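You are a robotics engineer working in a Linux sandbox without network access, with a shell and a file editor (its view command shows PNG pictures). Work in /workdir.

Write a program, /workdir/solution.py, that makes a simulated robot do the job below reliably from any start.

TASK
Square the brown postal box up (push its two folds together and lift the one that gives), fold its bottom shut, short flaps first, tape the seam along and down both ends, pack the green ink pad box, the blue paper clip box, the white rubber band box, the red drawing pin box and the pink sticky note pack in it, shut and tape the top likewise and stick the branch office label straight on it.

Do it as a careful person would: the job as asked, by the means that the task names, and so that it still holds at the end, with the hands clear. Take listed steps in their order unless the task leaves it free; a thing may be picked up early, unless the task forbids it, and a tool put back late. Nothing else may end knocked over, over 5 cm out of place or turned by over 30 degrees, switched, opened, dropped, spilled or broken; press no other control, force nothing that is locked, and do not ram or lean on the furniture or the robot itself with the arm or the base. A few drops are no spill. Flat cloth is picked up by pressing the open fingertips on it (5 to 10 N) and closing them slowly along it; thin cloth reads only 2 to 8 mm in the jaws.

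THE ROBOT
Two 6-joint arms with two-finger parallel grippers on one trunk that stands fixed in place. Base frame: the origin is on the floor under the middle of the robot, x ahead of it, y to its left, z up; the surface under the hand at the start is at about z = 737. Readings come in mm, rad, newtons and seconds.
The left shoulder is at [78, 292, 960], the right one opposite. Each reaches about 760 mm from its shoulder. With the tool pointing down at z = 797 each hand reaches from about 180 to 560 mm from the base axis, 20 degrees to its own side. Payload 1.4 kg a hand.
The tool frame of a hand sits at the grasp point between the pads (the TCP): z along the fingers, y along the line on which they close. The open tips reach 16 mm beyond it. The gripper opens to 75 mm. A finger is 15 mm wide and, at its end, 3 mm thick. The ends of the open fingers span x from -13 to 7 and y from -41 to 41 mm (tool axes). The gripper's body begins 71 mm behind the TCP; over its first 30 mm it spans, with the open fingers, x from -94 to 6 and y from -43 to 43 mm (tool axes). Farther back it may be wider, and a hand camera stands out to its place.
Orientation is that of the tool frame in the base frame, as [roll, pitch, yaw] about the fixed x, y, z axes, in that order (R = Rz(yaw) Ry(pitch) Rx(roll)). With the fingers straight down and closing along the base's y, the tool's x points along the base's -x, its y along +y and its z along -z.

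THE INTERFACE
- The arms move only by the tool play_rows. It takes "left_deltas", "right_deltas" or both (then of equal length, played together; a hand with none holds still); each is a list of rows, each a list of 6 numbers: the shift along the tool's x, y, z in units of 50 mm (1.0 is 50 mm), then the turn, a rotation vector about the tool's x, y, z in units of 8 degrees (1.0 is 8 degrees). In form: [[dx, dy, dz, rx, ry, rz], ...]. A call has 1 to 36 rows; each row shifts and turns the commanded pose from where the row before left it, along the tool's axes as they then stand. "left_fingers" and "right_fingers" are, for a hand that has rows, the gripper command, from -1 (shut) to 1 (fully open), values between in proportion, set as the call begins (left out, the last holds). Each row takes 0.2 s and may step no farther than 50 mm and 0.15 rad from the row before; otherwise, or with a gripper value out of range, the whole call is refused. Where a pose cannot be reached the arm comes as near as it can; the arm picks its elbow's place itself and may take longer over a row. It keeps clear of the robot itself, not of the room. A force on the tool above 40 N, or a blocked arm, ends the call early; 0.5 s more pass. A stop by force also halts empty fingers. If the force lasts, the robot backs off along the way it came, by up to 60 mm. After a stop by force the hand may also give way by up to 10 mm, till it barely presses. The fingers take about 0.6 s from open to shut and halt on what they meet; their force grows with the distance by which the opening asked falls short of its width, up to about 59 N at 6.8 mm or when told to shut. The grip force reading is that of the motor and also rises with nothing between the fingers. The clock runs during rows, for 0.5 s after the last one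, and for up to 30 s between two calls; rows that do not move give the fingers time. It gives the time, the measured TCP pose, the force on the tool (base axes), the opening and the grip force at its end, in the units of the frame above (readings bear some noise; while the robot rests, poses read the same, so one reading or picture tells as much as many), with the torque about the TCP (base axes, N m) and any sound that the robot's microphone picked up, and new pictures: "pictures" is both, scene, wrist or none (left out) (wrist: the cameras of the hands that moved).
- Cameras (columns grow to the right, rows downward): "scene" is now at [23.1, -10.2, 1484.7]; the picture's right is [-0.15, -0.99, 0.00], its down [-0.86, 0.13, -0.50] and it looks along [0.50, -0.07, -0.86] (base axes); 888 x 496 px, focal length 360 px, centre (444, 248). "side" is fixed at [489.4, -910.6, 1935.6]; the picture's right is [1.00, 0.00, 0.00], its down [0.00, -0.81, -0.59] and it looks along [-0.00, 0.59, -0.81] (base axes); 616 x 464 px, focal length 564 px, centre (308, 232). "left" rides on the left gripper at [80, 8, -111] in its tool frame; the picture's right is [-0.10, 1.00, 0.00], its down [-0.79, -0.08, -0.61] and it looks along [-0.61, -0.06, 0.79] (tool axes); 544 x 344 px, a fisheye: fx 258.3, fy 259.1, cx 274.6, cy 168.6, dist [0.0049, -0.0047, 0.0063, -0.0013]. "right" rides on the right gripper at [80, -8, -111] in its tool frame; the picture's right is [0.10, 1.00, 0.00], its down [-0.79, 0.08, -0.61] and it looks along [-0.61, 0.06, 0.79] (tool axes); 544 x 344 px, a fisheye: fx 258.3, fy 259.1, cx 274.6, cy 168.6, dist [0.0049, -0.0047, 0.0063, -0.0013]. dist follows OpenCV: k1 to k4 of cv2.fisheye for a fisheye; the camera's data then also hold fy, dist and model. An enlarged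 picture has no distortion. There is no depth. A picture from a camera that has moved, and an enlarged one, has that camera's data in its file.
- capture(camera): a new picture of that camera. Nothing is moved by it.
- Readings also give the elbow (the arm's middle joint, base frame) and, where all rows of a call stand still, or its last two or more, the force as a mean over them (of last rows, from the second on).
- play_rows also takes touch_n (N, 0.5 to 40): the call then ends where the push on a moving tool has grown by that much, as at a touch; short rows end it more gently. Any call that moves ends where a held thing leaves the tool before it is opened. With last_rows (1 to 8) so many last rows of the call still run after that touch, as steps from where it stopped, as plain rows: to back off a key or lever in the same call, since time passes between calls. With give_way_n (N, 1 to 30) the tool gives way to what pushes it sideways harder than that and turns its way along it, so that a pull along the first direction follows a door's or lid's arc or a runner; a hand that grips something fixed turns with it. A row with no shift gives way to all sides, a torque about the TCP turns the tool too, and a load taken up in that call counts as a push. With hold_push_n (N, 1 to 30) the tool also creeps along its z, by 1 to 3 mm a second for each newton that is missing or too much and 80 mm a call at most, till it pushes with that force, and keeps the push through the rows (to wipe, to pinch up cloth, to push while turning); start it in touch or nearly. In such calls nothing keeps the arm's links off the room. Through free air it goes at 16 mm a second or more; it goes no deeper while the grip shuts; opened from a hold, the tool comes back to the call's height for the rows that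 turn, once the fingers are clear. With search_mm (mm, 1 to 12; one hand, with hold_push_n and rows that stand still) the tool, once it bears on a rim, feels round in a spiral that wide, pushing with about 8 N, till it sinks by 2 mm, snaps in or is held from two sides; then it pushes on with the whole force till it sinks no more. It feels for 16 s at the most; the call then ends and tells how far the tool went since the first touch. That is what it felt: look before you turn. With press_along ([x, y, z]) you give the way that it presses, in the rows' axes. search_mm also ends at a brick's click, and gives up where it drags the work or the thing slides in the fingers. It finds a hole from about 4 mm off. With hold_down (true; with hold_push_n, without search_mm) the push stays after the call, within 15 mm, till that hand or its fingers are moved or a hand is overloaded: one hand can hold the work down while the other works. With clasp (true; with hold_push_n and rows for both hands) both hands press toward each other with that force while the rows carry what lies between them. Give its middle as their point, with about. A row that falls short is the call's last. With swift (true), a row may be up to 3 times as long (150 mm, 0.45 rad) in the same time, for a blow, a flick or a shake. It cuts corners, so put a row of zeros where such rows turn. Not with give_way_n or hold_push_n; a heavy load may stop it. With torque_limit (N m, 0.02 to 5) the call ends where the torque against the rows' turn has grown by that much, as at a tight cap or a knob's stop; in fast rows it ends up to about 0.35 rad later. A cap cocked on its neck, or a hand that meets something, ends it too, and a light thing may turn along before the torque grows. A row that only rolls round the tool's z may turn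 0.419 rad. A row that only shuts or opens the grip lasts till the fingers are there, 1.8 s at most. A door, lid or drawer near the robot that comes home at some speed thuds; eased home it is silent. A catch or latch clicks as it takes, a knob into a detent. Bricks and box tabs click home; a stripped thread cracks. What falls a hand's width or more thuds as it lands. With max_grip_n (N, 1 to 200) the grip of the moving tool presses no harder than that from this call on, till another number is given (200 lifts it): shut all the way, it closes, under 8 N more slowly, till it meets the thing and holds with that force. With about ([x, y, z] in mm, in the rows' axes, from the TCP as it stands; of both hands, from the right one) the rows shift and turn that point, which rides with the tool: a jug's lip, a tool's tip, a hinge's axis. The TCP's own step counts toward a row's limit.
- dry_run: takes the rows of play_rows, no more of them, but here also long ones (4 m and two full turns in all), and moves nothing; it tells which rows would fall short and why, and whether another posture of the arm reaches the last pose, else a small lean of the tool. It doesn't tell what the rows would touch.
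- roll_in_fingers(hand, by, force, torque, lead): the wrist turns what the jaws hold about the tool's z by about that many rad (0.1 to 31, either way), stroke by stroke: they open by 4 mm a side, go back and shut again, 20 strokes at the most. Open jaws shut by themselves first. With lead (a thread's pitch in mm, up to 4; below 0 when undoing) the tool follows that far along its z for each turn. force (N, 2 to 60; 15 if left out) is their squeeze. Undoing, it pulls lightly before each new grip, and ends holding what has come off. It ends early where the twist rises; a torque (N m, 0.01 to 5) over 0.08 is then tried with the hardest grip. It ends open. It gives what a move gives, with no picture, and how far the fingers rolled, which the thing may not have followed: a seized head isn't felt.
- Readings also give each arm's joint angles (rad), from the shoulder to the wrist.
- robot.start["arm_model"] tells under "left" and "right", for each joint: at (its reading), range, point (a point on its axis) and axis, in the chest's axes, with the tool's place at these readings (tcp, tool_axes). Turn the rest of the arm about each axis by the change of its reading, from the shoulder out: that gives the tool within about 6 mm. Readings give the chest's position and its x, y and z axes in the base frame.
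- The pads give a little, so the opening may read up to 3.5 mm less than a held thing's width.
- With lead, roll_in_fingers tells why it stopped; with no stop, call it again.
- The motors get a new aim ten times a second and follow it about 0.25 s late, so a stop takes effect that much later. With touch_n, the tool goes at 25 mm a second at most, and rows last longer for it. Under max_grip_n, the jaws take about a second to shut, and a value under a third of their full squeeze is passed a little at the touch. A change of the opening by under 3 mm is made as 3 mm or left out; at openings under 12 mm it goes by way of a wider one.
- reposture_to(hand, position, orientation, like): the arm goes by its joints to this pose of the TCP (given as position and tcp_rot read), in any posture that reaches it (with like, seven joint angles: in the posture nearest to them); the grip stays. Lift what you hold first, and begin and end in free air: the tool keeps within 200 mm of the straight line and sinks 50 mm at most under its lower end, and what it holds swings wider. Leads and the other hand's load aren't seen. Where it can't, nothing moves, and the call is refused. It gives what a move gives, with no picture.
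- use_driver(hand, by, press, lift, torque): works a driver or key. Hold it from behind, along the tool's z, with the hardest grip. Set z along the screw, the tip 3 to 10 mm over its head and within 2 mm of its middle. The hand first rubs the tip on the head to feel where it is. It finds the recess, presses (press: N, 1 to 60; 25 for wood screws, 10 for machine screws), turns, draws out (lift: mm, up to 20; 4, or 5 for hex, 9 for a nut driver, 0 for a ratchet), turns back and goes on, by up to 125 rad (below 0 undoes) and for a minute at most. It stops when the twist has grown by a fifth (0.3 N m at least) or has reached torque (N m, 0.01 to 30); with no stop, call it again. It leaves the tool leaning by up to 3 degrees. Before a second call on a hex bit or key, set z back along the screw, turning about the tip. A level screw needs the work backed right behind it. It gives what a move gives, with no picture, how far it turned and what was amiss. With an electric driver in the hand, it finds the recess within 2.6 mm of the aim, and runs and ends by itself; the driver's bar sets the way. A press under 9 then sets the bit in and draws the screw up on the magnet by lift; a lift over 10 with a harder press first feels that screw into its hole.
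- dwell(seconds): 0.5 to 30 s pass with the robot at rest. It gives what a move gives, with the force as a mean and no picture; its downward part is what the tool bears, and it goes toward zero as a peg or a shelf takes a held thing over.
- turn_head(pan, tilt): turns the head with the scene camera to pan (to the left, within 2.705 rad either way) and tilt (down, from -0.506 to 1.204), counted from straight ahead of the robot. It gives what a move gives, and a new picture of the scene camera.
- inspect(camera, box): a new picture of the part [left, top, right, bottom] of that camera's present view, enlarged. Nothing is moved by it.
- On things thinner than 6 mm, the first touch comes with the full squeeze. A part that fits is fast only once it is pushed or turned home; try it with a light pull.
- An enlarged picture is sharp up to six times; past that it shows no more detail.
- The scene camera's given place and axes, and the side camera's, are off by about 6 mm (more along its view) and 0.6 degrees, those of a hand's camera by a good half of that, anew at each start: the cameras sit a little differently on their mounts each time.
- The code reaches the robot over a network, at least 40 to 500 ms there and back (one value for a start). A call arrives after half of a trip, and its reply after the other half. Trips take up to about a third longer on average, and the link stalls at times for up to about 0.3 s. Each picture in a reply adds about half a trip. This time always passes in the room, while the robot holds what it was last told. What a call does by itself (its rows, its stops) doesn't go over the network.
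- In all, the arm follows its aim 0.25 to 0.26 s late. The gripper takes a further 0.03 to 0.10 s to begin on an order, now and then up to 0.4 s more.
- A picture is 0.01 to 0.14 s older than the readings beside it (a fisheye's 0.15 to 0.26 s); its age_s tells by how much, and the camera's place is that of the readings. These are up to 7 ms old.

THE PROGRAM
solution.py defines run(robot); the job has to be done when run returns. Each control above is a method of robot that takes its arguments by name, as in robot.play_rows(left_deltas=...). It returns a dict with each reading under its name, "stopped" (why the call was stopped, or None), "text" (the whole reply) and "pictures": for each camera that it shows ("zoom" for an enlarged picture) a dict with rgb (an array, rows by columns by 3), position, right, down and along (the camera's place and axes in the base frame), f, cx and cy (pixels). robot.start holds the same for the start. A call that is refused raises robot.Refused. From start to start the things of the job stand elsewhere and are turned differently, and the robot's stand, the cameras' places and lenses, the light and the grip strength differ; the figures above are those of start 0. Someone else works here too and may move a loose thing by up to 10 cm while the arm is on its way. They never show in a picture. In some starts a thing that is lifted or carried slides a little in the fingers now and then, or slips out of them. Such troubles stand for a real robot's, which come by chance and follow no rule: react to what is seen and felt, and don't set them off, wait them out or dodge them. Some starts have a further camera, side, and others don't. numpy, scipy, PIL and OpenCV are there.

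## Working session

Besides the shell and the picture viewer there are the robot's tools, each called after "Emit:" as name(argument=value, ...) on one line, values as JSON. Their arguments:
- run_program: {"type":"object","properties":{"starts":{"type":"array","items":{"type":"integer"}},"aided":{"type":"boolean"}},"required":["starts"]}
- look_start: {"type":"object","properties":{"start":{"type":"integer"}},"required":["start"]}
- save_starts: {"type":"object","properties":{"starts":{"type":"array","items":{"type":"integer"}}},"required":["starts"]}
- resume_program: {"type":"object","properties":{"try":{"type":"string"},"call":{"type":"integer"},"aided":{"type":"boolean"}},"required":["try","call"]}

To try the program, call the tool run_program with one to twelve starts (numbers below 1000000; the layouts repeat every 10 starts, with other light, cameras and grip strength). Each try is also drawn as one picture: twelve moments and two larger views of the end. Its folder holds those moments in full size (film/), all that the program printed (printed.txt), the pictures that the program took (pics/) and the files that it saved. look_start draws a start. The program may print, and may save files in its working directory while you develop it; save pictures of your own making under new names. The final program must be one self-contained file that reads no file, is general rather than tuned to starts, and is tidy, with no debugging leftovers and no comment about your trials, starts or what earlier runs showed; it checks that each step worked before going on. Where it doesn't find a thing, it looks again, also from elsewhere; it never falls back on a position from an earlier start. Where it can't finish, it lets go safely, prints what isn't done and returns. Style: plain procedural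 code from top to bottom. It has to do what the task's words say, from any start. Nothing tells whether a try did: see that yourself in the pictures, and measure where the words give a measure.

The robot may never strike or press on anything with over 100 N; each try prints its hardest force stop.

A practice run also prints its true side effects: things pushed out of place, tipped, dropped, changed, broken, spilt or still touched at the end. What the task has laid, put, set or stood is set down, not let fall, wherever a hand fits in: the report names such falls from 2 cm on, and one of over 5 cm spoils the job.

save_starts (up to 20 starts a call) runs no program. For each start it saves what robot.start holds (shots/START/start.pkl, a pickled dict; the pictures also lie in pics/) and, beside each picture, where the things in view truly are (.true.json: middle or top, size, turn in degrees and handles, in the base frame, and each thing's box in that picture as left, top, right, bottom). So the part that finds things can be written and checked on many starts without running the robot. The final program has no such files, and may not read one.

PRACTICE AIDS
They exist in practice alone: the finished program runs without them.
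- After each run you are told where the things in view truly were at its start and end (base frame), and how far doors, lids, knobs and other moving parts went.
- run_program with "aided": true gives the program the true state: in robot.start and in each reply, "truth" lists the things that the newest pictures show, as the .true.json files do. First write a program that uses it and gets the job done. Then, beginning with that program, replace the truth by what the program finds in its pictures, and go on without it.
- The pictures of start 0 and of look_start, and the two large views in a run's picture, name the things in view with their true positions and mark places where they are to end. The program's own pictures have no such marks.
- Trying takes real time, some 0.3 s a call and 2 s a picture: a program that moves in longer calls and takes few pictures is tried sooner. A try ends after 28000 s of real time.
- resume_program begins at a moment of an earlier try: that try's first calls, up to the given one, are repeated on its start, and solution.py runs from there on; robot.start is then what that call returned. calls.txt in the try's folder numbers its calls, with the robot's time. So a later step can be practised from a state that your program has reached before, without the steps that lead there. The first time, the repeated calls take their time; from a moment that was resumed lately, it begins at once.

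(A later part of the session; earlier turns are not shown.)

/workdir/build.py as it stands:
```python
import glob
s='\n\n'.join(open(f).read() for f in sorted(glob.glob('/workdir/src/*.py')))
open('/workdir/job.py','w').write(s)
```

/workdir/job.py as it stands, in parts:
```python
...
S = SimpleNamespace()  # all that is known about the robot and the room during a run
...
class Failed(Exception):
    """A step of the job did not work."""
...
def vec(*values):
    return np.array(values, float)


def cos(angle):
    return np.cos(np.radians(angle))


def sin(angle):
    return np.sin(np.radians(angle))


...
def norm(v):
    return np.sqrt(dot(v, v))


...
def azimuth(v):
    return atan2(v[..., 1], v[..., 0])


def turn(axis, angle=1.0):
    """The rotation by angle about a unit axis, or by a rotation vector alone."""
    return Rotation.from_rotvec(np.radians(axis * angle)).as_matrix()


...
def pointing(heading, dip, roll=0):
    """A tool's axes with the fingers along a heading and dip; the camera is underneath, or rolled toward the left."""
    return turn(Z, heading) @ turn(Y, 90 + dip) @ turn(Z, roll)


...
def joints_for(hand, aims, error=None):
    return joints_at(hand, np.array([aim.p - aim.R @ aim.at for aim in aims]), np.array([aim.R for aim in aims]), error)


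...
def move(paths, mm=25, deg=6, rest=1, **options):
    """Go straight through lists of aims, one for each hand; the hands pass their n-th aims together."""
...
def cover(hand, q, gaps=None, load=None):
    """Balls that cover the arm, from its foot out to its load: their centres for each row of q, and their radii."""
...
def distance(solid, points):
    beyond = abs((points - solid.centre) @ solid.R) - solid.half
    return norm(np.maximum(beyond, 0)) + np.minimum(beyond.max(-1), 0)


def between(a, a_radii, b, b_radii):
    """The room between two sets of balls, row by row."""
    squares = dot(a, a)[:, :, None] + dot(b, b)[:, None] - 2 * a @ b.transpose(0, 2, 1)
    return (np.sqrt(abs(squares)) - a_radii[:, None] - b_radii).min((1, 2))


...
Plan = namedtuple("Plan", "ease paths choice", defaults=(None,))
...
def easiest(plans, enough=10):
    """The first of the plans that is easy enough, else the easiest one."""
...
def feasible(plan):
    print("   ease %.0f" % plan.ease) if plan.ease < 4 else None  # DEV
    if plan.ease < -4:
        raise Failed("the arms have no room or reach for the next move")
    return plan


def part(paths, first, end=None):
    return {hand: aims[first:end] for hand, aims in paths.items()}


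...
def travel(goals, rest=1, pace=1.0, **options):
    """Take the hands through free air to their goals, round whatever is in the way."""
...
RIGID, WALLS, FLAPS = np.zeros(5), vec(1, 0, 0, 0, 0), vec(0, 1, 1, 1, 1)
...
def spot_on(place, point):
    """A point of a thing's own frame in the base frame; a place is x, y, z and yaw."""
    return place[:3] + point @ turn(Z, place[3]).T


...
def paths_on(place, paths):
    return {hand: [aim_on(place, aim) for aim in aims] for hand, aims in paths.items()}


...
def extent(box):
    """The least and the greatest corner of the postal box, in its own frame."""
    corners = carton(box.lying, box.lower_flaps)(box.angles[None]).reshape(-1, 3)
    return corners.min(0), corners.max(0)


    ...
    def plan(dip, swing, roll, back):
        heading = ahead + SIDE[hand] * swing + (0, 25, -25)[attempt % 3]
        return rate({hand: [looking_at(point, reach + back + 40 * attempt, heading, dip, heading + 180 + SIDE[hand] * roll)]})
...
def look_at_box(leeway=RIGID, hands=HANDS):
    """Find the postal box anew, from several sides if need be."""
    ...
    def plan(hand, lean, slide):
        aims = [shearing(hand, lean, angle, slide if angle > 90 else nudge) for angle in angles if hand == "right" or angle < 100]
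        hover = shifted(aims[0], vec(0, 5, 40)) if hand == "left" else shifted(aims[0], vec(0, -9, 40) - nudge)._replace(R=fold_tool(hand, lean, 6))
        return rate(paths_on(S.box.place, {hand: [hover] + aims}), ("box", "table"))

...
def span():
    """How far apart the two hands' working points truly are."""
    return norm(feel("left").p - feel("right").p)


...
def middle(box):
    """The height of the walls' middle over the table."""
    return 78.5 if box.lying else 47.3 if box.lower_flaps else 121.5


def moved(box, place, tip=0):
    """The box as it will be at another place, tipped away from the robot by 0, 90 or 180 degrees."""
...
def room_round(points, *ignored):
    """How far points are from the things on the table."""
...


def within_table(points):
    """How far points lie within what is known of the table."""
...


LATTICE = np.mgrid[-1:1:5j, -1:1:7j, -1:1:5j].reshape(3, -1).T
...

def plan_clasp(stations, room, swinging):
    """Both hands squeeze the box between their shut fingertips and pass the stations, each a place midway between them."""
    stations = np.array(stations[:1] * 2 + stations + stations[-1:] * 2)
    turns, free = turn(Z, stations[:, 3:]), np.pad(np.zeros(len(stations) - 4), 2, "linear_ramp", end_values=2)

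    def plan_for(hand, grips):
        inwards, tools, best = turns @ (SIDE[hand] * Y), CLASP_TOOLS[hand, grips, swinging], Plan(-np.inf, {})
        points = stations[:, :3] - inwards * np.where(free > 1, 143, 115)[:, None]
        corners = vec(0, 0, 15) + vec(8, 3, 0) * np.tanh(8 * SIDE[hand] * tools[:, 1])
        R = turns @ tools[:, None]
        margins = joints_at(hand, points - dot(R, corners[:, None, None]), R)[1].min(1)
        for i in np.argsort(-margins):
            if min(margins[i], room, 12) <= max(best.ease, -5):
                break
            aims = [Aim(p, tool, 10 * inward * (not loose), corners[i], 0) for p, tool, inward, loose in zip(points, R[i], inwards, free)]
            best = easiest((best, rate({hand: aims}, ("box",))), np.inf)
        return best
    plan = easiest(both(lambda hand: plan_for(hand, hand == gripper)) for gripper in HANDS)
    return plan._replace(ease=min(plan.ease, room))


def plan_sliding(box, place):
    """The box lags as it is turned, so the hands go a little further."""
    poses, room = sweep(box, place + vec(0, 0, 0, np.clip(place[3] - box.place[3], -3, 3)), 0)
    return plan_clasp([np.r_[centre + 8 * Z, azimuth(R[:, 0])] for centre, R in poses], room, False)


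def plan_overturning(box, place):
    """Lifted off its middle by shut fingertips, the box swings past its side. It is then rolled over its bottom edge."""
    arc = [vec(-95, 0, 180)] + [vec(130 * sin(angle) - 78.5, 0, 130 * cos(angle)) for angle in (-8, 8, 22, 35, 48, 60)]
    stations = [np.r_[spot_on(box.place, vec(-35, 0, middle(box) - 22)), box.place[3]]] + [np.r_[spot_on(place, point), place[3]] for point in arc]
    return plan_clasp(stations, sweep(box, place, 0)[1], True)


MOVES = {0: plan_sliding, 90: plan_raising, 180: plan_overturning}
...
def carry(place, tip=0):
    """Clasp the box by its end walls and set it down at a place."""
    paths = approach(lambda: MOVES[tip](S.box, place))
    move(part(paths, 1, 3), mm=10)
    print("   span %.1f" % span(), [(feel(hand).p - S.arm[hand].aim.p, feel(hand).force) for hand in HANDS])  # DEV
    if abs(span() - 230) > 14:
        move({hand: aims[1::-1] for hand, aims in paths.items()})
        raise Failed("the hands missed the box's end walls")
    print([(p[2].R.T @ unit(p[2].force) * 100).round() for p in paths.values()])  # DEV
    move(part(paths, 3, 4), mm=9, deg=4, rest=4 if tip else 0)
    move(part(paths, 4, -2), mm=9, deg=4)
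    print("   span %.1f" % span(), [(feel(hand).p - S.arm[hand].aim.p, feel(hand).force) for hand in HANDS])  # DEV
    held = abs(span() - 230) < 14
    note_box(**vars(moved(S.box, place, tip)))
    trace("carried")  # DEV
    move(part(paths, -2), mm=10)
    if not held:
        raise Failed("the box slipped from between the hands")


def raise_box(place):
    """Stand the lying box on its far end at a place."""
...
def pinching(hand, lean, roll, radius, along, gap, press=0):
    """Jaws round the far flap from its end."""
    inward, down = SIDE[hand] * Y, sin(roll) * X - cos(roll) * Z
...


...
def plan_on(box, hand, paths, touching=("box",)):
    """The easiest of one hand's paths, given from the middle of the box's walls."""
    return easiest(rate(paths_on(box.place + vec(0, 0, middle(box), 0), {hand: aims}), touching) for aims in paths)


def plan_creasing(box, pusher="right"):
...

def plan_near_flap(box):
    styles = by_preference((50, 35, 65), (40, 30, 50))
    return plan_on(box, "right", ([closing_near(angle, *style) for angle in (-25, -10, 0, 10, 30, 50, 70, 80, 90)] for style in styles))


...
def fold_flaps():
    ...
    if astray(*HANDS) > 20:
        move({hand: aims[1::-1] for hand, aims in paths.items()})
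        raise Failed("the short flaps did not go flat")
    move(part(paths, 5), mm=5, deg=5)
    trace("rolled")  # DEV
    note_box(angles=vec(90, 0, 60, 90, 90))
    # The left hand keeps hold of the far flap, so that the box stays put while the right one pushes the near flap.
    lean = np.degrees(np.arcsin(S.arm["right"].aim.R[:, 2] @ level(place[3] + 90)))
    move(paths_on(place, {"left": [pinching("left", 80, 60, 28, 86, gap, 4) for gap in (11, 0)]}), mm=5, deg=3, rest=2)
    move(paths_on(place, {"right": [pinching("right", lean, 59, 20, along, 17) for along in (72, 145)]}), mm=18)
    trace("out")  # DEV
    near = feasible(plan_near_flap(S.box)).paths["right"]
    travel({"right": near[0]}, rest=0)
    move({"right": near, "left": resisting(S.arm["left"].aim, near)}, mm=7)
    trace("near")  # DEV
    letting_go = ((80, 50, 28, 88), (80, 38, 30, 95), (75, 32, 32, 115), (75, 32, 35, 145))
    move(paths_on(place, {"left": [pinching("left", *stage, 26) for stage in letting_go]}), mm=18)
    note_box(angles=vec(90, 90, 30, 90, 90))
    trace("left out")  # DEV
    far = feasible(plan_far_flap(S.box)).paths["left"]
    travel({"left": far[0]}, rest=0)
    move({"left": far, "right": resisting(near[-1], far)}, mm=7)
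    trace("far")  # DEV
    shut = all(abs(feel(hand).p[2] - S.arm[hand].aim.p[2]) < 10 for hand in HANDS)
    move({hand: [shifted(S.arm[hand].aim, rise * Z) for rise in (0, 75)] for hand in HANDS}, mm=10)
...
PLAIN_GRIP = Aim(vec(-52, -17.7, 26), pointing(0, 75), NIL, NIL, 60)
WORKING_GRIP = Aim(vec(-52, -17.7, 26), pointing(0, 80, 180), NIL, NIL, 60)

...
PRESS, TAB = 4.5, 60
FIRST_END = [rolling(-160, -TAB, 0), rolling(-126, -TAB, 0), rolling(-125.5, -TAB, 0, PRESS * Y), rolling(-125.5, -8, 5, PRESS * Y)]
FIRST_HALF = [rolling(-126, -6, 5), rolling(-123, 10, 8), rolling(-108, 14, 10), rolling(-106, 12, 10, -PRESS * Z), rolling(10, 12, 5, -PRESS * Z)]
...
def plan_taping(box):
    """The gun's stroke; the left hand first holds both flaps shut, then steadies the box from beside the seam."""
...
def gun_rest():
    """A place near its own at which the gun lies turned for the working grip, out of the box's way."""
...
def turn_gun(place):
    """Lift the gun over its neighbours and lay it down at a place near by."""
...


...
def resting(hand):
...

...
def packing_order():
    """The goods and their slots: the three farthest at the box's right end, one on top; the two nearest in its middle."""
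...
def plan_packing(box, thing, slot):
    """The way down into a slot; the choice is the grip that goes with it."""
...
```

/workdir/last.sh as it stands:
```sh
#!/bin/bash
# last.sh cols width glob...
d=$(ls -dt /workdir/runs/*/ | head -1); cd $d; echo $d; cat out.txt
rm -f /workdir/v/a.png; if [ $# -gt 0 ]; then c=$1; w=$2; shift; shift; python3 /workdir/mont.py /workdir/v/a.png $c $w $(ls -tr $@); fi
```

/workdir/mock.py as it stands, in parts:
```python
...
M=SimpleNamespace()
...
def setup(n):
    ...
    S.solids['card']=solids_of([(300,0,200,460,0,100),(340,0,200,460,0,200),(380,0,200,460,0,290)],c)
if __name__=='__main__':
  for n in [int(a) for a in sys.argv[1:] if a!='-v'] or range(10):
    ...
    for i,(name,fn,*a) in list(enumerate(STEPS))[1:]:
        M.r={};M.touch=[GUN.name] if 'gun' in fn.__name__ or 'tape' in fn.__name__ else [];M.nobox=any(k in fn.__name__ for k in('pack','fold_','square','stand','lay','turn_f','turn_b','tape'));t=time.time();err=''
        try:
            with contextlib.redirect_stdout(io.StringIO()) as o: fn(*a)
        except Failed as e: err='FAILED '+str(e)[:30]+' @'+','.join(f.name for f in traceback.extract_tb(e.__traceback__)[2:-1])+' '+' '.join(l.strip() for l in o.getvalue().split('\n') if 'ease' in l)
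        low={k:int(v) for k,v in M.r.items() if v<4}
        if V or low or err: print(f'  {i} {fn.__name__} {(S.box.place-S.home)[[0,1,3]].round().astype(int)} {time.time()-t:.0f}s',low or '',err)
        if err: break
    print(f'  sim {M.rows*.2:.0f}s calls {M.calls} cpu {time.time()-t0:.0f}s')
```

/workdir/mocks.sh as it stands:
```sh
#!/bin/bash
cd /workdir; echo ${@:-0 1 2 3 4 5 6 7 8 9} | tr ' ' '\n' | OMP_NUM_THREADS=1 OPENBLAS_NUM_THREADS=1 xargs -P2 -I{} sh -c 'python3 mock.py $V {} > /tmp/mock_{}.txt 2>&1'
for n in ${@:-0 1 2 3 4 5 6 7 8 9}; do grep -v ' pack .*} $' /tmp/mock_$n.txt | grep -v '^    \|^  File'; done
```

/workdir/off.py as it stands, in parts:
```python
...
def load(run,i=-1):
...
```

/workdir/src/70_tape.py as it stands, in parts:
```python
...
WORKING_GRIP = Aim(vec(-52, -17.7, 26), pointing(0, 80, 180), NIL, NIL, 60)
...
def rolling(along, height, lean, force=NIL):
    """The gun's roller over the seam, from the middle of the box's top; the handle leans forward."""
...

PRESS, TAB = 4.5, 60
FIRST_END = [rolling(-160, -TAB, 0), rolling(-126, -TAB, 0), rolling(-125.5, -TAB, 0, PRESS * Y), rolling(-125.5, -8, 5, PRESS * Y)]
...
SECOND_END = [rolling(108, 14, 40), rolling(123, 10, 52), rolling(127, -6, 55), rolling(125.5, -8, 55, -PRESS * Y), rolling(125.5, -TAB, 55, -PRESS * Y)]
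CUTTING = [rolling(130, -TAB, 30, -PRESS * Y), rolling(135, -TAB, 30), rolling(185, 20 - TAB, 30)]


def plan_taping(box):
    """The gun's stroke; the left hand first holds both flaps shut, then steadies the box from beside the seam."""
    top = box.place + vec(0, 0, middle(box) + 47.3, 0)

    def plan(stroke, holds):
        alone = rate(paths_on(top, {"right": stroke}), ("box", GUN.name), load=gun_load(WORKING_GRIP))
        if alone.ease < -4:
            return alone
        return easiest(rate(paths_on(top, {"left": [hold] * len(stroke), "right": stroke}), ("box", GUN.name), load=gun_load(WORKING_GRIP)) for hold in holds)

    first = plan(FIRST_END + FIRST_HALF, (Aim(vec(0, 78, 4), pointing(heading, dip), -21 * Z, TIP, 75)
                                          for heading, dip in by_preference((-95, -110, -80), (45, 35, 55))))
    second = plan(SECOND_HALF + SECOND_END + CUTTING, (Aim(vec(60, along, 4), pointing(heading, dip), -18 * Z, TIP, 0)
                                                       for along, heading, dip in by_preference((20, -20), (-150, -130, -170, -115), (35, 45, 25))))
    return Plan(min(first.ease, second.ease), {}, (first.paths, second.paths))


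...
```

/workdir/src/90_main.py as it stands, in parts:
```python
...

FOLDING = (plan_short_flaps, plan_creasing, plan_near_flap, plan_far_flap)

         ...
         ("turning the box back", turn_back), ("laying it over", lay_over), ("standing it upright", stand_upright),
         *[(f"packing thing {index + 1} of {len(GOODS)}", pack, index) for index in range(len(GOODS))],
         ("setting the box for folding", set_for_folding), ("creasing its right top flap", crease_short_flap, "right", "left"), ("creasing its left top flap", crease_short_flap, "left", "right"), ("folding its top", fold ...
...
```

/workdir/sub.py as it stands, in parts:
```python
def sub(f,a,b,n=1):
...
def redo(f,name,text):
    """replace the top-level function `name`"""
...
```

```bash
cd /workdir && ./last.sh 5 260 '[0-9]*.png' | cut -c1-150 | sed 's/ [bflr]b=[0-9]*//g'; ./mocks.sh
```

```text
/workdir/runs/065_start6/
resumed /workdir/runs/064_start6/state_12_191_t460.9.pkl
== 12 packing thing 1 of 5 call 190 t 460.9
   box [401  32   5  90   3   0   0   0] moved [0 0 0] q 0.33 192    true [2.7 0.4 2.5] yaw+0.1 w=90
   find pink  [509.9 324.  742.8  -3.9] m 0.57 q 0.13
   stays [0.2 0.6 3.  0.9] q 0.39
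   gap 39.3
   down [-3.7  5.  -0.7] [ 0.4 -1.3 -3.4]
206 in [ 3.3 -3.7  2.5] yaw+0.0 w=90 | l[-4  5 -1]F[ 0 -1 -3]
== 13 packing thing 2 of 5 call 208 t 496.6
   box [399  26   5  90   2   0  -2   0] moved [-1 -6  0] q 0.33 210    true [2.1 0.3 2.5] yaw+0.3 w=90
   find red d [596.6 316.9 745.3  -2.9] m 0.54 q 0.20
   stays [ 1.9  3.1 -0.9 -0.1] q 0.49
   gap 43.0
221 TEXT ['left hand out of reach, approached as far as the arm can: row 1 (row 1: the arm would meet the other arm; short by 20.0 mm and 0.0 rad)']
222 525.0   File "/workdir/job.py", line 1687, in pack
    move(part(paths, 1, 3), mm=14)
    ~~~~^^^^^^^^^^^^^^^^^^^^^^^^^^
  File "/workdir/job.py", line 310, in move
    play({hand: aims + aims[-1:] * rest for hand, aims in call.items()}, **options)
    ~~~~^^^^^^^^^^^^^^^^^^^^^^^^^^^^^^^^^^^^^^^^^^^^^^^^^^^^^^^^^^^^^^^^^^^^^^^^^^^
  File "/workdir/job.py", line 295, in play
    raise Failed(f"a move fell short ({stopped or 'out of reach'})")
job.Failed: a move fell short (out of reach)

heard [(143, 'rip, rip, rip'), (144, 'rip'), (149, 'rip, rip, rip, rip'), (150, 'snap')]
L 0 [417. -60. 736.  -9.]
  1 square_up [ -2 -15   0] 0s {'arms': -25, 'r:tape g': -5} 
  6 turn_for_taping [-56 -32   1] 4s  FAILED the arms have no room or reach @place_for ease -6
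  sim 156s calls 58 cpu 12s
L 1 [568. 119. 744.  25.]
  1 square_up [-32  68   0] 0s  FAILED the arms have no room or reach @approach ease -6
  sim 3s calls 1 cpu 0s
L 2 [469. 143. 748.  14.]
  1 square_up [  4 -15   0] 0s {'arms': -4, 'l:pink s': 2, 'r:tape g': -7} 
  5 fold_flaps [-73 -18   3] 2s {'lq5': 1, 'lq6': -8} 
  6 turn_for_taping [-73 -18   3] 4s  FAILED the arms have no room or reach @place_for ease -8
  sim 153s calls 58 cpu 10s
L 3 [478.  71. 750. -12.]
  1 square_up [-2 -9  0] 0s {'arms': 3} 
  4 crease_short_flap [-33 -34   8] 0s {'l:box': 1} 
  5 fold_flaps [-33 -34   8] 2s {'lq5': -2, 'lq6': -12} 
  6 turn_for_taping [-33 -34   8] 4s  FAILED the arms have no room or reach @place_for ease -4
  sim 156s calls 58 cpu 7s
L 4 [556. 168. 730.  10.]
  1 square_up [  3 -15   0] 0s {'rreach': 3} 
  2 stand_up [  3 -15   0] 1s  FAILED the arms have no room or reach @place_for ease -10
  sim 35s calls 13 cpu 1s
L 5 [402.  53. 732.   7.]
  1 square_up [  2 -15   0] 0s {'arms': -23, 'r:tape g': -7} 
  4 crease_short_flap [-74  -9 -11] 0s {'l:box': 1} 
  5 fold_flaps [-74  -9 -11] 3s {'lq6': -31, 'lq5': -3} 
  6 turn_for_taping [-74  -9 -11] 3s  FAILED the arms have no room or reach @place_for ease -12
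  sim 155s calls 58 cpu 10s
L 6 [457. -46. 742.   3.]
  1 square_up [ 0 -7  0] 0s {'r:tape g': 0} 
  3 crease_short_flap [-2 40  3] 0s {'r:box': 1} 
  17 set_for_folding [0 0 3] 1s {'l:box': -28, 'r:box': -2} 
  18 crease_short_flap [0 0 3] 0s {'r:box': 1} 
  21 turn_for_taping [ 29 -79  42] 4s {'lq4': 3} 
  22 tape_seam [ 29 -79  42] 5s {'lq4': 3} 
  sim 667s calls 246 cpu 38s
L 7 [441. -59. 730. -15.]
  1 square_up [ -4 -14   0] 0s {'arms': -28, 'r:tape g': 0} 
  5 fold_flaps [-72  19   7] 3s {'lq5': 3} 
  8 tape_seam [10 39 59] 6s {'arms': 3, 'r:robot': 1} 
  17 set_for_folding [ 0  0 19] 1s {'l:box': -32, 'r:box': -2} 
  18 crease_short_flap [ 0  0 19] 0s {'r:box': 1} 
  21 turn_for_taping [ 0  0 19] 3s  FAILED the arms have no room or reach @place_for ease -10
  sim 553s calls 205 cpu 43s
L 8 [458. -89. 734. -21.]
  1 square_up [ -5 -14   0] 0s {'l:white ': 0, 'r:tape g': 0} 
  3 crease_short_flap [-47  18  22] 0s {'r:box': 1} 
  8 tape_seam [-9 46 64] 8s {'arms': 3} 
  20 fold_flaps [-41 102  34] 2s {'lq4': -4} 
  21 turn_for_taping [-41 102  34] 3s  FAILED the arms have no room or reach @place_for ease -10
  sim 536s calls 199 cpu 44s
L 9 [ 481. -118.  739.   -4.]
  1 square_up [ -1 -15   0] 0s {'arms': -4, 'r:tape g': -5} 
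  10 lay_over [0 0 2] 3s  FAILED the arms have no room or reach @place_for ease -8
  sim 282s calls 99 cpu 17s
```

```bash
cd /workdir && cat > why.py <<'E'
from mock import *
class E(float):
    def __repr__(s): return '%d%s'%(max(s,-99),s.why)
    def __add__(s,o): return mk(float(s)+o,s.why)
def mk(v,w): e=E(v);e.why=w;return e
_rate=job.rate
def rate(paths,touching=(),choice=None,load=None):
    P=_rate(paths,touching,choice,load);r={};cov={}
    for h,a in paths.items():
        q,m=joints_for(h,a);i=m.argmin();j=np.minimum(q[i]-JOINT_MIN,JOINT_MAX-q[i]);k=j.argmin()
        r[h[0]+(f'q{k+1}'+'-+'[int(q[i,k]>(JOINT_MIN+JOINT_MAX)[k]/2)] if j.min()<=m[i] else 'reach')+f'@{i}']=m[i]-1
        if P.ease<-15 and m.min()<-15: break
        cov[h]=c,ra=cover(h,q,[x.gap for x in a],load if h=='right' else None)
        def put(n,v): r[f'{h[0]}:{n}@{v.argmin()}']=v.min()
        put('self',between(c[:,:10],ra[:10],c[:,14:],ra[14:]));c,ra=c[:,4:],ra[4:]
        for n in S.solids:
            if n not in touching: put(n[:5],np.min([(distance(s,c)-ra).min(1) for s in S.solids[n]],0))
        put('table',(c[...,2]-ra-S.table)[:,ra>(9 if 'table' in touching else 0)].min(1))
    if len(cov)==2: put('arms',between(*cov['left'],*cov['right']))
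    return P._replace(ease=mk(P.ease,min(r,key=r.get)))
job.rate=rate
def room(box):
    low,high=extent(box);b=spot_on(box.place,(low+high)/2+LATTICE*(high-low)/2)
    r={n[:4]:min(distance(s,b).min() for s in S.solids[n])-5 for n in S.solids if n!='box'};r['edge']=within_table(b[[0,4,30,34,-35,-31,-5,-1]])+45
    k=min(r,key=r.get);return mk(r[k],k)
def boxat(x,y,yaw,lower=0,angles=90*WALLS): return SimpleNamespace(place=vec(x,y,S.table,yaw),lying=False,lower_flaps=lower,angles=angles)
def bare():
    for n in list(S.solids):
        if n!='robot': del S.solids[n]
E
cat > t1.py <<'E'
from why import *
setup(0);bare()
for lower in (0,90):
  print('lower',lower)
  for x in (520,480,440,400,360,320):
    o=[]
    for y in (160,100,40,-20,-80,-140):
        e=[(plan_taping(boxat(x,y,w,lower)).ease,w) for w in range(20,121,10)];ok=[w for v,w in e if v>2]
        o.append('%-22s'%(f'{ok[0]}..{ok[-1]}' if ok else '%r %d'%max(e)))
    print(x,*o)
d,s,_=pickle.load(open(glob.glob('runs/065*/state_13*')[0],'rb'));vars(S).update(s)
p=plan_packing(S.box,*S.packing[1]).paths['left'];print(between(*cover('left',joints_for('left',p)[0]),*cover('right',S.arm['right'].q[None])))
p=plan_packing(S.box,*S.packing[0]).paths['left'];print(between(*cover('left',joints_for('left',p)[0]),*cover('right',S.arm['right'].q[None])))
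E
python3 t1.py
```

```text
lower 0
520 -15lq4+@0 60           0rreach@0 60           60..60                 50..60                 50..60                 50..60                
480 -6r:robot@6 50         -2r:arms@4 60          60..70                 50..70                 50..70                 40..60                
440 -14r:robot@4 40        -10rq3-@0 80           1rreach@0 80           80..80                 40..70                 40..60                
400 -20rreach@0 90         -18r:robot@4 30        -10rq3-@3 20           -6r:robot@4 30         -4rq3+@6 80            -3rq3+@6 70           
360 -39rreach@4 30         -35rreach@0 110        -17r:robot@4 20        -10rq3-@0 100          -4rq3+@6 90            -4r:robot@4 20        
320 -40rreach@4 30         -38rreach@4 20         -11r:robot@9 110       -5rq3+@6 100           -4rq3+@6 90            -7r:self@9 80         
lower 90
520 -6r:arms@3 60          60..60                 50..60                 50..60                 50..60                 40..50                
480 -4r:robot@6 60         60..70                 50..70                 50..70                 40..60                 40..50                
440 -10rq3-@0 80           -1r:robot@4 80         80..80                 0r:robot@4 40          40..40                 40..50                
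400 -13r:robot@4 90        -17r:robot@4 30        -18r:robot@6 30        -8r:robot@4 30         -4r:robot@4 30         0r:robot@6 30         
360 -33rreach@4 30         -25rreach@0 110        -17r:robot@4 20        -18r:robot@6 20        -7r:robot@6 20         -4r:robot@6 20        
320 -34rreach@4 30         -20rq4-@6 110          -24rq4-@6 100          -17rq4-@6 90           -21rq3+@6 90           -17rq3+@6 80          
[24.8 53.6 60.5 76.4]
[21.9 47.8 53.5 64.7]
```

```bash
cd /workdir && cat > t1.py <<'E'
from why import *
setup(0);bare()
src=open('src/70_tape.py').read();part_=src[src.index('PRESS, TAB'):src.index('def plan_taping')].replace('-160','-140').replace('rolling(185, 20 - TAB, 30)','rolling(175, 30 - TAB, 20)')
for dip in (95,110,122):
 job.WORKING_GRIP=WORKING_GRIP._replace(R=pointing(0,dip,180));exec(part_,vars(job))
 for lower in (0,90):
  print('dip',dip,'lower',lower)
  for x in (520,480,440,400,370):
    o=[]
    for y in (160,100,40,-20,-80,-140):
        e=[(plan_taping(boxat(x,y,w,lower)).ease,w) for w in range(10,111,10)];ok=[w for v,w in e if v>2]
        o.append('%-16s'%(f'{ok[0]}..{ok[-1]}' if ok else '%r %d'%max(e)))
    print(x,*o)
for f in sorted(glob.glob('runs/03[89]*/state_01*')):
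    d,s,_=pickle.load(open(f,'rb'));vars(S).update(s);print(f[9:15],[next(x for x in range(100,600,5) if distance(S.solids['card'][0],spot_on(S.home,vec(x,y,z)))<0 or x>590) for y,z in((0,5),(0,170),(-120,5),(120,5))],end=' ')
E
python3 t1.py
```

```text
dip 95 lower 0
520 -10rq3-@0 70     60..60           60..70           50..70           50..70           50..60          
480 0r:arms@4 70     70..70           60..80           50..80           50..60           40..50          
440 80..80           70..80           60..90           50..70           40..60           40..50          
400 1r:robot@4 90    -5r:robot@4 80   -6r:robot@4 30   -11rq3+@6 90     -8r:robot@4 60   0r:robot@4 50   
370 -9r:robot@4 90   -13r:robot@4 20  -10rq3-@4 10     -4r:robot@4 20   -16lq4+@0 20     -14r:robot@4 30 
dip 95 lower 90
520 60..60           60..70           50..60           50..50           -3r:arms@3 40    -6rq4-@6 40     
480 -2r:arms@4 70    50..60           50..50           0rq4-@6 50       0rq4-@6 40       -9rq4-@6 40     
440 0rq4-@6 80       0rq4-@6 70       1r:robot@4 50    40..40           -1rq4-@6 40      -1rq4-@6 30     
400 -8rq4-@6 90      -10rq3-@3 20     -10rq3-@4 10     -6r:robot@6 30   1r:robot@6 30    -3rq4-@6 30     
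370 -9rq4-@6 90      -13r:robot@4 20  -14r:robot@4 20  -12r:robot@6 20  -15lq4+@0 10     -9r:arms@2 20   
dip 110 lower 0
520 -10rq3-@0 70     60..60           0rq4-@6 60       0rq4-@6 50       -7rq4-@6 50      -7rq4-@6 40     
480 0r:arms@4 70     0rq4-@6 70       0r:arms@3 50     -1rq4-@6 50      -9r:arms@3 40    -9rq4-@6 40     
440 0rq4-@6 80       -1rq4-@6 70      -2rq4-@6 60      -2r:arms@4 40    -5rq4-@2 40      -9rq4-@2 30     
400 -1rq4-@6 80      -2rq4-@6 70      -3rq4-@6 60      -5rq4-@2 50      -10rq4-@0 30     -11rq4-@0 10    
370 -6r:robot@6 80   -9r:robot@4 20   -8rq4-@2 20      -9rq4-@0 30      -11rq4-@0 20     -11rq4-@0 10    
dip 110 lower 90
520 60..60           -4rq4-@7 60      -6rq4-@7 50      -8rq4-@7 40      -11rq4-@2 30     -16rq4-@2 20    
480 -4rq4-@8 70      0rq4-@7 50       -9rq4-@7 50      -12rq4-@7 40     -18rq4-@2 30     -22rq4-@7 30    
440 -6rq4-@7 70      -5r:arms@3 50    -12rq4-@7 50     -17rq4-@2 40     -25rq4-@2 30     -27rq4-@7 30    
400 -8rq4-@7 70      -11rq4-@7 60     -16rq4-@2 50     -24rq4-@2 40     -29rq4-@7 40     -35rq4-@2 30    
370 -16rq4-@6 80     -19rq4-@7 70     -20rq4-@2 50     -27rq4-@7 50     -34rq4-@2 40     -42rq4-@2 30    
dip 122 lower 0
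520 -10rq3-@3 30     -8rq4-@7 60      -10rq4-@7 50     -11rq4-@7 40     -17rq4-@2 30     -19rq4-@7 30    
480 -9rq4-@7 70      -5rq4-@2 50      -12rq4-@7 50     -18rq4-@2 40     -22rq4-@7 40     -26rq4-@2 30    
440 -4rq4-@7 60      -11rq4-@2 50     -16rq4-@2 50     -23rq4-@7 50     -28rq4-@2 40     -33rq4-@2 30    
400 -6rq4-@2 60      -14rq4-@7 60     -22rq4-@2 50     -27rq4-@2 50     -34rq4-@2 40     -39rq4-@2 40    
370 -10r:robot@6 60  -17rq4-@2 60     -24rq4-@2 60     -32rq4-@2 50     -38rq4-@2 50     -44rq4-@2 40    
dip 122 lower 90
520 -8rq4-@7 60      -11rq4-@7 50     -17rq4-@2 40     -24rq4-@7 40     -28rq4-@2 30     -34rq4-@2 20    
480 -11rq4-@7 60     -15rq4-@7 50     -24rq4-@2 40     -29rq4-@2 40     -36rq4-@2 30     -40rq4-@7 30    
440 -14rq4-@7 60     -21rq4-@2 50     -28rq4-@7 50     -36rq4-@2 40     -43rq4-@7 40     -47rq4-@2 30    
400 -16rq4-@7 60     -27rq4-@7 60     -34rq4-@2 50     -43rq4-@7 50     -48rq4-@2 40     -56rq4-@2 30    
370 -20rq4-@2 60     -29rq4-@7 60     -39rq4-@2 50     -45rq4-@7 50     -55rq4-@2 40     -63rq4-@2 30    Traceback (most recent call last):
  File "/workdir/t1.py", line 15, in <module>
    d,s,_=pickle.load(open(f,'rb'));vars(S).update(s);print(f[9:15],[next(x for x in range(100,600,5) if distance(S.solids['card'][0],spot_on(S.home,vec(x,y,z)))<0 or x>590) for y,z in((0,5),(0,170),(-120,5),(120,5))],end=' ')
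                                                                     ~~~~^^^^^^^^^^^^^^^^^^^^^^^^^^^^^^^^^^^^^^^^^^^^^^^^^^^^^^^^^^^^^^^^^^^^^^^^^^^^^^^^^^^^^^^^^^^^^^^^^^^^
  File "/workdir/t1.py", line 15, in <genexpr>
    d,s,_=pickle.load(open(f,'rb'));vars(S).update(s);print(f[9:15],[next(x for x in range(100,600,5) if distance(S.solids['card'][0],spot_on(S.home,vec(x,y,z)))<0 or x>590) for y,z in((0,5),(0,170),(-120,5),(120,5))],end=' ')
                                                                                                         ~~~~~~~~^^^^^^^^^^^^^^^^^^^^^^^^^^^^^^^^^^^^^^^^^^^^^^^^
  File "/workdir/job.py", line 360, in distance
    beyond = abs((points - solid.centre) @ solid.R) - solid.half
                           ^^^^^^^^^^^^
AttributeError: 'numpy.ndarray' object has no attribute 'centre'
```

```bash
cd /workdir && python3 - <<'E'
from sub import *
redo('62','sweep','''
def box_room(box, poses):
    """The room that the box has at these poses of its middle, the last of them on the table."""
    low, high = extent(box)
    body = (low + high) / 2 + LATTICE * (high - low) / 2 - middle(box) * Z
    swept = np.array([centre + body @ R.T for centre, R in poses])
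    return min(room_round(swept, "box") - 5, within_table(swept[-1, [0, 4, 30, 34, -35, -31, -5, -1]]) + 45)


def sweep(box, place, tip):
    """The box's poses on its way to a place, and the room that it has on this way."""
    end, poses = moved(box, place, tip), []
    for share in np.linspace(0, 1, 7):
        x, y, _, yaw = box.place + (place - box.place) * share
        height = middle(box) * cos(tip * share) + middle(end) * sin(tip * share)
        poses.append((vec(x, y, S.table + height), turn(Z, yaw) @ turn(Y, tip * share)))
    return poses, box_room(box, poses[1:]) + max(5, 8 - box_room(box, poses[:1]))
''')
redo('62','places','''
def best_place(near, sway, *eases, tries=300):
    """A place about as far as sway from near, at which the least of these measures of ease is high enough, or highest."""
    random, best, eases = np.random.default_rng(0), Plan(-np.inf, {}, near), list(eases)
    for attempt in range(tries):
        centre, share = (best.choice, random.choice([0.1, 0.3])) if attempt > tries / 3 and attempt % 3 else (near, min(1, attempt / 30))
        place, least = centre + share * sway * random.normal(size=4), np.inf
        for ease in eases:
            least = min(least, ease(place))
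            if least <= best.ease:
                eases.insert(0, eases.pop(eases.index(ease)))
                break
        else:
            best = Plan(least, {}, place)
        if best.ease >= 9:
            break
    return best
''')
redo('62','place_for','''
def place_for(yaw, uses, tip=0):
    """A place about where the box lay flat, at which the plans in uses are easy; if tip is given, it is tipped there."""
    eases = [lambda place: box_room(moved(S.box, place, tip), sweep(S.box, place, tip)[0][-1:])][:0]
    eases = [lambda place, use=use: use(moved(S.box, place, tip)).ease for use in (plan_standing, *uses)]
    eases += [lambda place: MOVES[tip](S.box, place).ease] * bool(tip)
    return feasible(best_place(np.r_[S.home[:3], yaw], vec(45, 55, 0, 15), *eases))


def plan_standing(box):
    return Plan(box_room(box, [(box.place[:3] + middle(box) * Z, turn(Z, box.place[3]))]), {})


def bring_box(yaw, *uses):
    """Slide the box, in stages if need be, to a place where the plans in uses are easy; yaw is about how it has to stand."""
    goal = None
    for _ in range(5):
        ease = min(use(S.box).ease for use in uses)
        if ease < 7:
            goal = goal or place_for(yaw, uses)
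        if ease >= 7 or ease >= min(goal.ease - 3, 3):
            print("   brought", repr(ease))  # DEV
            return
        stage = Plan(plan_sliding(S.box, goal.choice).ease, {}, goal.choice)
        if stage.ease < 4:
            stage = easiest((stage, best_place((S.box.place + goal.choice) / 2, vec(30, 30, 0, 10), lambda place: plan_sliding(S.box, place).ease - 2,
                                               lambda place: plan_sliding(moved(S.box, place), goal.choice).ease - 2, tries=60)))
        carry(feasible(stage).choice)
        look_at_box()
    raise Failed("the box did not get to where it can be worked on")
''')
sub('62','''    eases = [lambda place: box_room(moved(S.box, place, tip), sweep(S.box, place, tip)[0][-1:])][:0]
''','')
sub('62','centre + 8 * Z, azimuth','centre + (22 if box.lower_flaps else 10) * Z, azimuth')
sub('30','print("   ease %.0f" % plan.ease) if plan.ease < 4','print("   ease", repr(plan.ease) if hasattr(plan.ease, "why") else "%.0f" % plan.ease) if plan.ease < 5')
sub('62','print("   brought", repr(ease))','feasible(Plan(ease, {}))')
sub('70','pointing(0, 80, 180)','pointing(0, 88, 180)')
sub('70','rolling(-160,','rolling(-142,')
sub('70','rolling(185, 20 - TAB, 30)','rolling(180, 25 - TAB, 25)')
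s=open('src/90_main.py').read();i=s.index('FOLDING =');s=s[:i]+'''FOLDING = (plan_short_flaps, plan_holding, plan_creasing, lambda box: plan_creasing(box, "left"), plan_near_flap, plan_far_flap)


def stand_up():
    raise_box(place_for(azimuth(S.home), FOLDING, 90).choice)


def turn_for_taping():
    bring_box(azimuth(S.home) + 55, plan_taping)


def turn_gun_aside():
    turn_gun(gun_rest())


def turn_gun_home():
    turn_gun(S.gun_home)


def turn_back():
    bring_box(azimuth(S.home) + 20, lambda box: plan_overturning(box, box.place))


def overturn():
    carry(place_for(S.box.place[3], (), 180).choice, 180)
    look_at_box(8 * FLAPS)


def set_for_packing():
    S.packing = packing_order()
    bring_box(azimuth(S.home), plan_all_packing)
    travel({"right": resting("right")})


def set_for_folding():
    bring_box(azimuth(S.home), *FOLDING)


def turn_for_labelling():
    bring_box(azimuth(S.home), plan_labelling)


STEPS = [("looking round", survey), ("squaring the box up", square_up), ("standing it bottom up", stand_up),
         ("creasing its right bottom flap", crease_short_flap, "right", "left"), ("creasing its left bottom flap", crease_short_flap, "left", "right"), ("folding its bottom", fold_flaps), ("turning it for the tape gun", turn_for_taping),
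         ("turning the tape gun", turn_gun_aside), ("taping the bottom", tape_seam),
         ("turning the box back", turn_back), ("turning it over", overturn), ("setting it for packing", set_for_packing),
'''+s[s.index('         *[(f"packing'):];open('src/90_main.py','w').write(s)
sub('64','def plan_near_flap','''def plan_holding(box):
    """The left hand pinches the far flap where it has rolled it to, and later draws off its end."""
    def path(lean):
        letting_go = ((50, 28, 88), (38, 30, 95), (32, 32, 115), (32, 35, 145))
        return [pinching("left", lean, 60, 28, 86, gap, 4) for gap in (11, 0)] + [pinching("left", lean, *stage, 26) for stage in letting_go]
    return plan_on(box, "left", map(path, (80, 72, 64, 58)))


def plan_near_flap''')
sub('64','''    move(paths_on(place, {"left": [pinching("left", 80, 60, 28, 86, gap, 4) for gap in (11, 0)]}), mm=5, deg=3, rest=2)''','''    holding = plan_holding(S.box).paths
    move(part(holding, 0, 2), mm=5, deg=3, rest=2)''')
sub('64','''    letting_go = ((80, 50, 28, 88), (80, 38, 30, 95), (75, 32, 32, 115), (75, 32, 35, 145))
    move(paths_on(place, {"left": [pinching("left", *stage, 26) for stage in letting_go]}), mm=18)''','''    move(part(holding, 2), mm=18)''')
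s=open('mock.py').read();w=open('why.py').read()
s=s.replace("if __name__=='__main__':",w.split('\n',1)[1]+"if __name__=='__main__':")
s=s.replace("+' '+' '.join(l.strip() for l in o.getvalue().split('\\n') if 'ease' in l)","\n        err+=' '.join(dict.fromkeys(l.split()[-1] for l in o.getvalue().split('\\n') if 'ease' in l))").replace("if v<4}","if v<0}").replace("'stand','lay',","'stand','overt','set_for',").replace("str(e)[:30]+' @'+','.join(f.name for f in traceback.extract_tb(e.__traceback__)[2:-1])","str(e)[:20]+' @'+','.join(f.name for f in traceback.extract_tb(e.__traceback__)[2:-1])+' '")
open('mock.py','w').write(s)
E
rm why.py; python3 build.py; time ./mocks.sh
```

```text
L 0 [417. -60. 736.  -9.]
  1 square_up [ -2 -15   0] 0s {'arms': -25, 'r:tape g': -5} @0
  sim 35s calls 13 cpu 0s
L 1 [568. 119. 744.  25.]
  1 square_up [-32  68   0] 0s  FAILED the arms have no roo @approach @1
  sim 3s calls 1 cpu 0s
L 2 [469. 143. 748.  14.]
  1 square_up [  4 -15   0] 0s {'arms': -4, 'r:tape g': -7} 
  6 turn_for_taping [-84 -11   4] 6s  FAILED the arms have no roo @bring_box -inf
  sim 153s calls 58 cpu 26s
L 3 [478.  71. 750. -12.]
  6 turn_for_taping [-77 -66   9] 7s  FAILED the arms have no roo @bring_box -inf
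  sim 155s calls 58 cpu 16s
L 4 [556. 168. 730.  10.]
  1 square_up [  3 -15   0] 0s  4rreach@11
  sim 35s calls 13 cpu 0s
L 5 [402.  53. 732.   7.]
  1 square_up [  2 -15   0] 0s {'arms': -23, 'r:tape g': -7} 
  6 turn_for_taping [-52 -41 -13] 13s  FAILED the arms have no roo @bring_box,place_for -4r:robot@4
  sim 155s calls 58 cpu 33s
L 6 [457. -46. 742.   3.]
  1 square_up [ 0 -7  0] 0s {'r:tape g': 0} 
  21 turn_for_taping [ 0  0 -9] 3s  FAILED the arms have no roo @bring_box -inf
  sim 594s calls 223 cpu 37s
L 7 [441. -59. 730. -15.]
  1 square_up [ -4 -14   0] 0s {'arms': -28} 
  21 turn_for_taping [0 0 7] 29s  FAILED the arms have no roo @bring_box -inf
  sim 577s calls 216 cpu 67s
L 8 [458. -89. 734. -21.]
  1 square_up [ -5 -14   0] 0s {'l:white ': 0, 'r:tape g': 0} 4l:white@1
  sim 34s calls 13 cpu 0s
L 9 [ 481. -118.  739.   -4.]
  1 square_up [ -1 -15   0] 0s {'arms': -4, 'r:tape g': -5} @1
  sim 35s calls 13 cpu 0s
real	1m58.497s
user	2m26.770s
sys	0m2.640s
```

```bash
cd /workdir && python3 - <<'E'
from sub import *
sub('mock.py',"if err: break","if 'FAILED' in err: break")
sub('mock.py',"{n[:5]}" if 0 else "put(n[:5]","put(n[:3]")
sub('mock.py',"def room(box):\n    low,high=extent(box);b=spot_on(box.place,(low+high)/2+LATTICE*(high-low)/2)","def room(box,poses):\n    low,high=extent(box);B=np.array([c+((low+high)/2+LATTICE*(high-low)/2-middle(box)*Z)@R.T for c,R in poses]);b=B[-1]")
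sub('mock.py',"distance(s,b).min() for","distance(s,B).min() for")
sub('mock.py',"def boxat","job.box_room=room\ndef boxat")
sub('mock.py',"        M.r={};","        pickle.dump(vars(S),open(f'/tmp/m_{n}_{i}.pkl','wb'));M.r={};")
sub('mock.py',"def bare():","def at(n,i): vars(S).clear();vars(S).update(pickle.load(open(f'/tmp/m_{n}_{i}.pkl','rb')))\ndef bare():")
E
./mocks.sh 2 3 >/dev/null; cat > t1.py <<'E'
from mock import *
for n in (2,3):
    at(n,6);g=place_for(azimuth(S.home)+55,(plan_taping,));print(S.box.place,g.choice,g.ease)
    for s in (.25,.5,.75,1):
        p=S.box.place+(g.choice-S.box.place)*s;b=moved(S.box,p);print(s,plan_standing(b).ease,plan_sliding(b,p).ease,plan_sliding(S.box,p).ease,plan_sliding(b,g.choice).ease)
E
python3 t1.py
```

```text
[384.7 132.1 748.   17.7] [459.8  85.6 748.   69. ] 9r:rob@6
0.25 12edge 9lq5-@0 7lq5-@5 -inf
0.5 12edge 9lq3+@0 4lq5-@5 -inf
0.75 19edge -4lq3+@0 -inf -inf
1 32tape -inf -inf -inf
[401.1   5.2 750.   -3.3] [448.1  37.3 750.   74.4] 11r:car@0
0.25 14edge 17lq5-@0 6lq5-@3 -inf
0.5 6edge 11edge 6lq3+@10 -inf
0.75 13edge -4lq3+@0 -2lq3+@10 -inf
1 35edge -inf -inf -inf
```

```bash
cd /workdir && python3 - <<'E'
from sub import *
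sub('62','def plan_clasp(stations, room, swinging):','def plan_clasp(stations, width, room, swinging):')
sub('62','np.where(free > 1, 143, 115)[:, None]','(width / 2 + 1.5 + 28 * (free > 1))[:, None]')
sub('62','''    return plan_clasp([np.r_[centre + (22 if box.lower_flaps else 10) * Z, azimuth(R[:, 0])] for centre, R in poses], room, False)''','''    stations = [np.r_[centre + (22 if box.lower_flaps else 10) * Z, azimuth(R[:, 0])] for centre, R in poses]
    return easiest(plan_clasp([station - vec(0, 0, 0, spin) for station in stations], width, room, False) for spin, width in ((0, 227), (90, 157)))''')
sub('62','plan_clasp(stations, sweep','plan_clasp(stations, 227, sweep')
sub('62','''"""The box lags as it is turned, so the hands go a little further."""''','''"""The box is clasped by its end walls or by its sides. It lags as it is turned, so the hands go a little further."""''')
sub('62','''    move(part(paths, 1, 3), mm=10)
''','''    width = norm(paths["left"][1].p - paths["right"][1].p) - 2
    move(part(paths, 1, 3), mm=10)
''')
sub('62','span() - 230','span() - width',0)
sub('62',"the box's end walls","the box's walls")
sub('62',"Clasp the box by its end walls and","Clasp the box and")
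E
python3 build.py; time ./mocks.sh | sed 's/the arms have no roo//'
```

```text
L 0 [417. -60. 736.  -9.]
  1 square_up [ -2 -15   0] 0s {'arms': -25, 'r:tape g': -5} 4r:tap@0
  7 turn_gun_aside [ 11 -57  46] 2s {'r:robot': -6} 
  21 turn_for_taping [  4 -51  42] 15s {'lq4': -1} -1lq4-@10
  23 turn_gun_home [  4 -51  42] 0s {'r:robot': -6} 
  sim 691s calls 252 cpu 63s
L 1 [568. 119. 744.  25.]
  1 square_up [-32  68   0] 0s  FAILED  @approach -6r:tap@1
  sim 3s calls 1 cpu 0s
L 2 [469. 143. 748.  14.]
  1 square_up [  4 -15   0] 0s {'arms': -4, 'r:tape g': -7} 
  9 turn_back [35 46  2] 12s  3
  21 turn_for_taping [  3 -76  53] 23s  3
  sim 716s calls 266 cpu 96s
L 3 [478.  71. 750. -12.]
  sim 779s calls 287 cpu 104s
L 4 [556. 168. 730.  10.]
  1 square_up [  3 -15   0] 0s  4rreach@11
  8 tape_seam [-24 -72  50] 2s {'arms': -7} 
  9 turn_back [-29  40   5] 20s  3 4lq5-@8
  24 turn_for_labelling [-49 -13  35] 12s  5
  sim 756s calls 280 cpu 113s
L 5 [402.  53. 732.   7.]
  1 square_up [  2 -15   0] 0s {'arms': -23, 'r:tape g': -7} 
  6 turn_for_taping [-52 -41 -13] 20s  FAILED  @bring_box,place_for -4r:rob@4
  sim 155s calls 58 cpu 40s
L 6 [457. -46. 742.   3.]
  1 square_up [ 0 -7  0] 0s {'r:tape g': 0} 
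  21 turn_for_taping [-1 13 47] 19s  1 4
  24 turn_for_labelling [ 3 68 29] 9s {'rq4': 0} -3 0rq4-@10
  sim 769s calls 280 cpu 75s
L 7 [441. -59. 730. -15.]
  1 square_up [ -4 -14   0] 0s {'arms': -28} 
  21 turn_for_taping [0 0 7] 32s  FAILED  @bring_box -inf
  sim 577s calls 216 cpu 80s
L 8 [458. -89. 734. -21.]
  1 square_up [ -5 -14   0] 0s {'l:white ': 0, 'r:tape g': 0} 4l:whi@1
  21 turn_for_taping [-31 -20  56] 44s  -1 2 3lq4-@10
  24 turn_for_labelling [ 0  0 10] 5s {'lq4': 0} 0lq4-@0
  sim 733s calls 266 cpu 96s
L 9 [ 481. -118.  739.   -4.]
  1 square_up [ -1 -15   0] 0s {'arms': -4, 'r:tape g': -5} 4r:tap@1
  9 turn_back [-1  1 46] 1s  4rq6+@9
  11 set_for_packing [-70 170  -6] 17s  4lq4+@10
  sim 673s calls 245 cpu 73s
real	6m21.003s
user	9m22.216s
sys	0m14.306s
```

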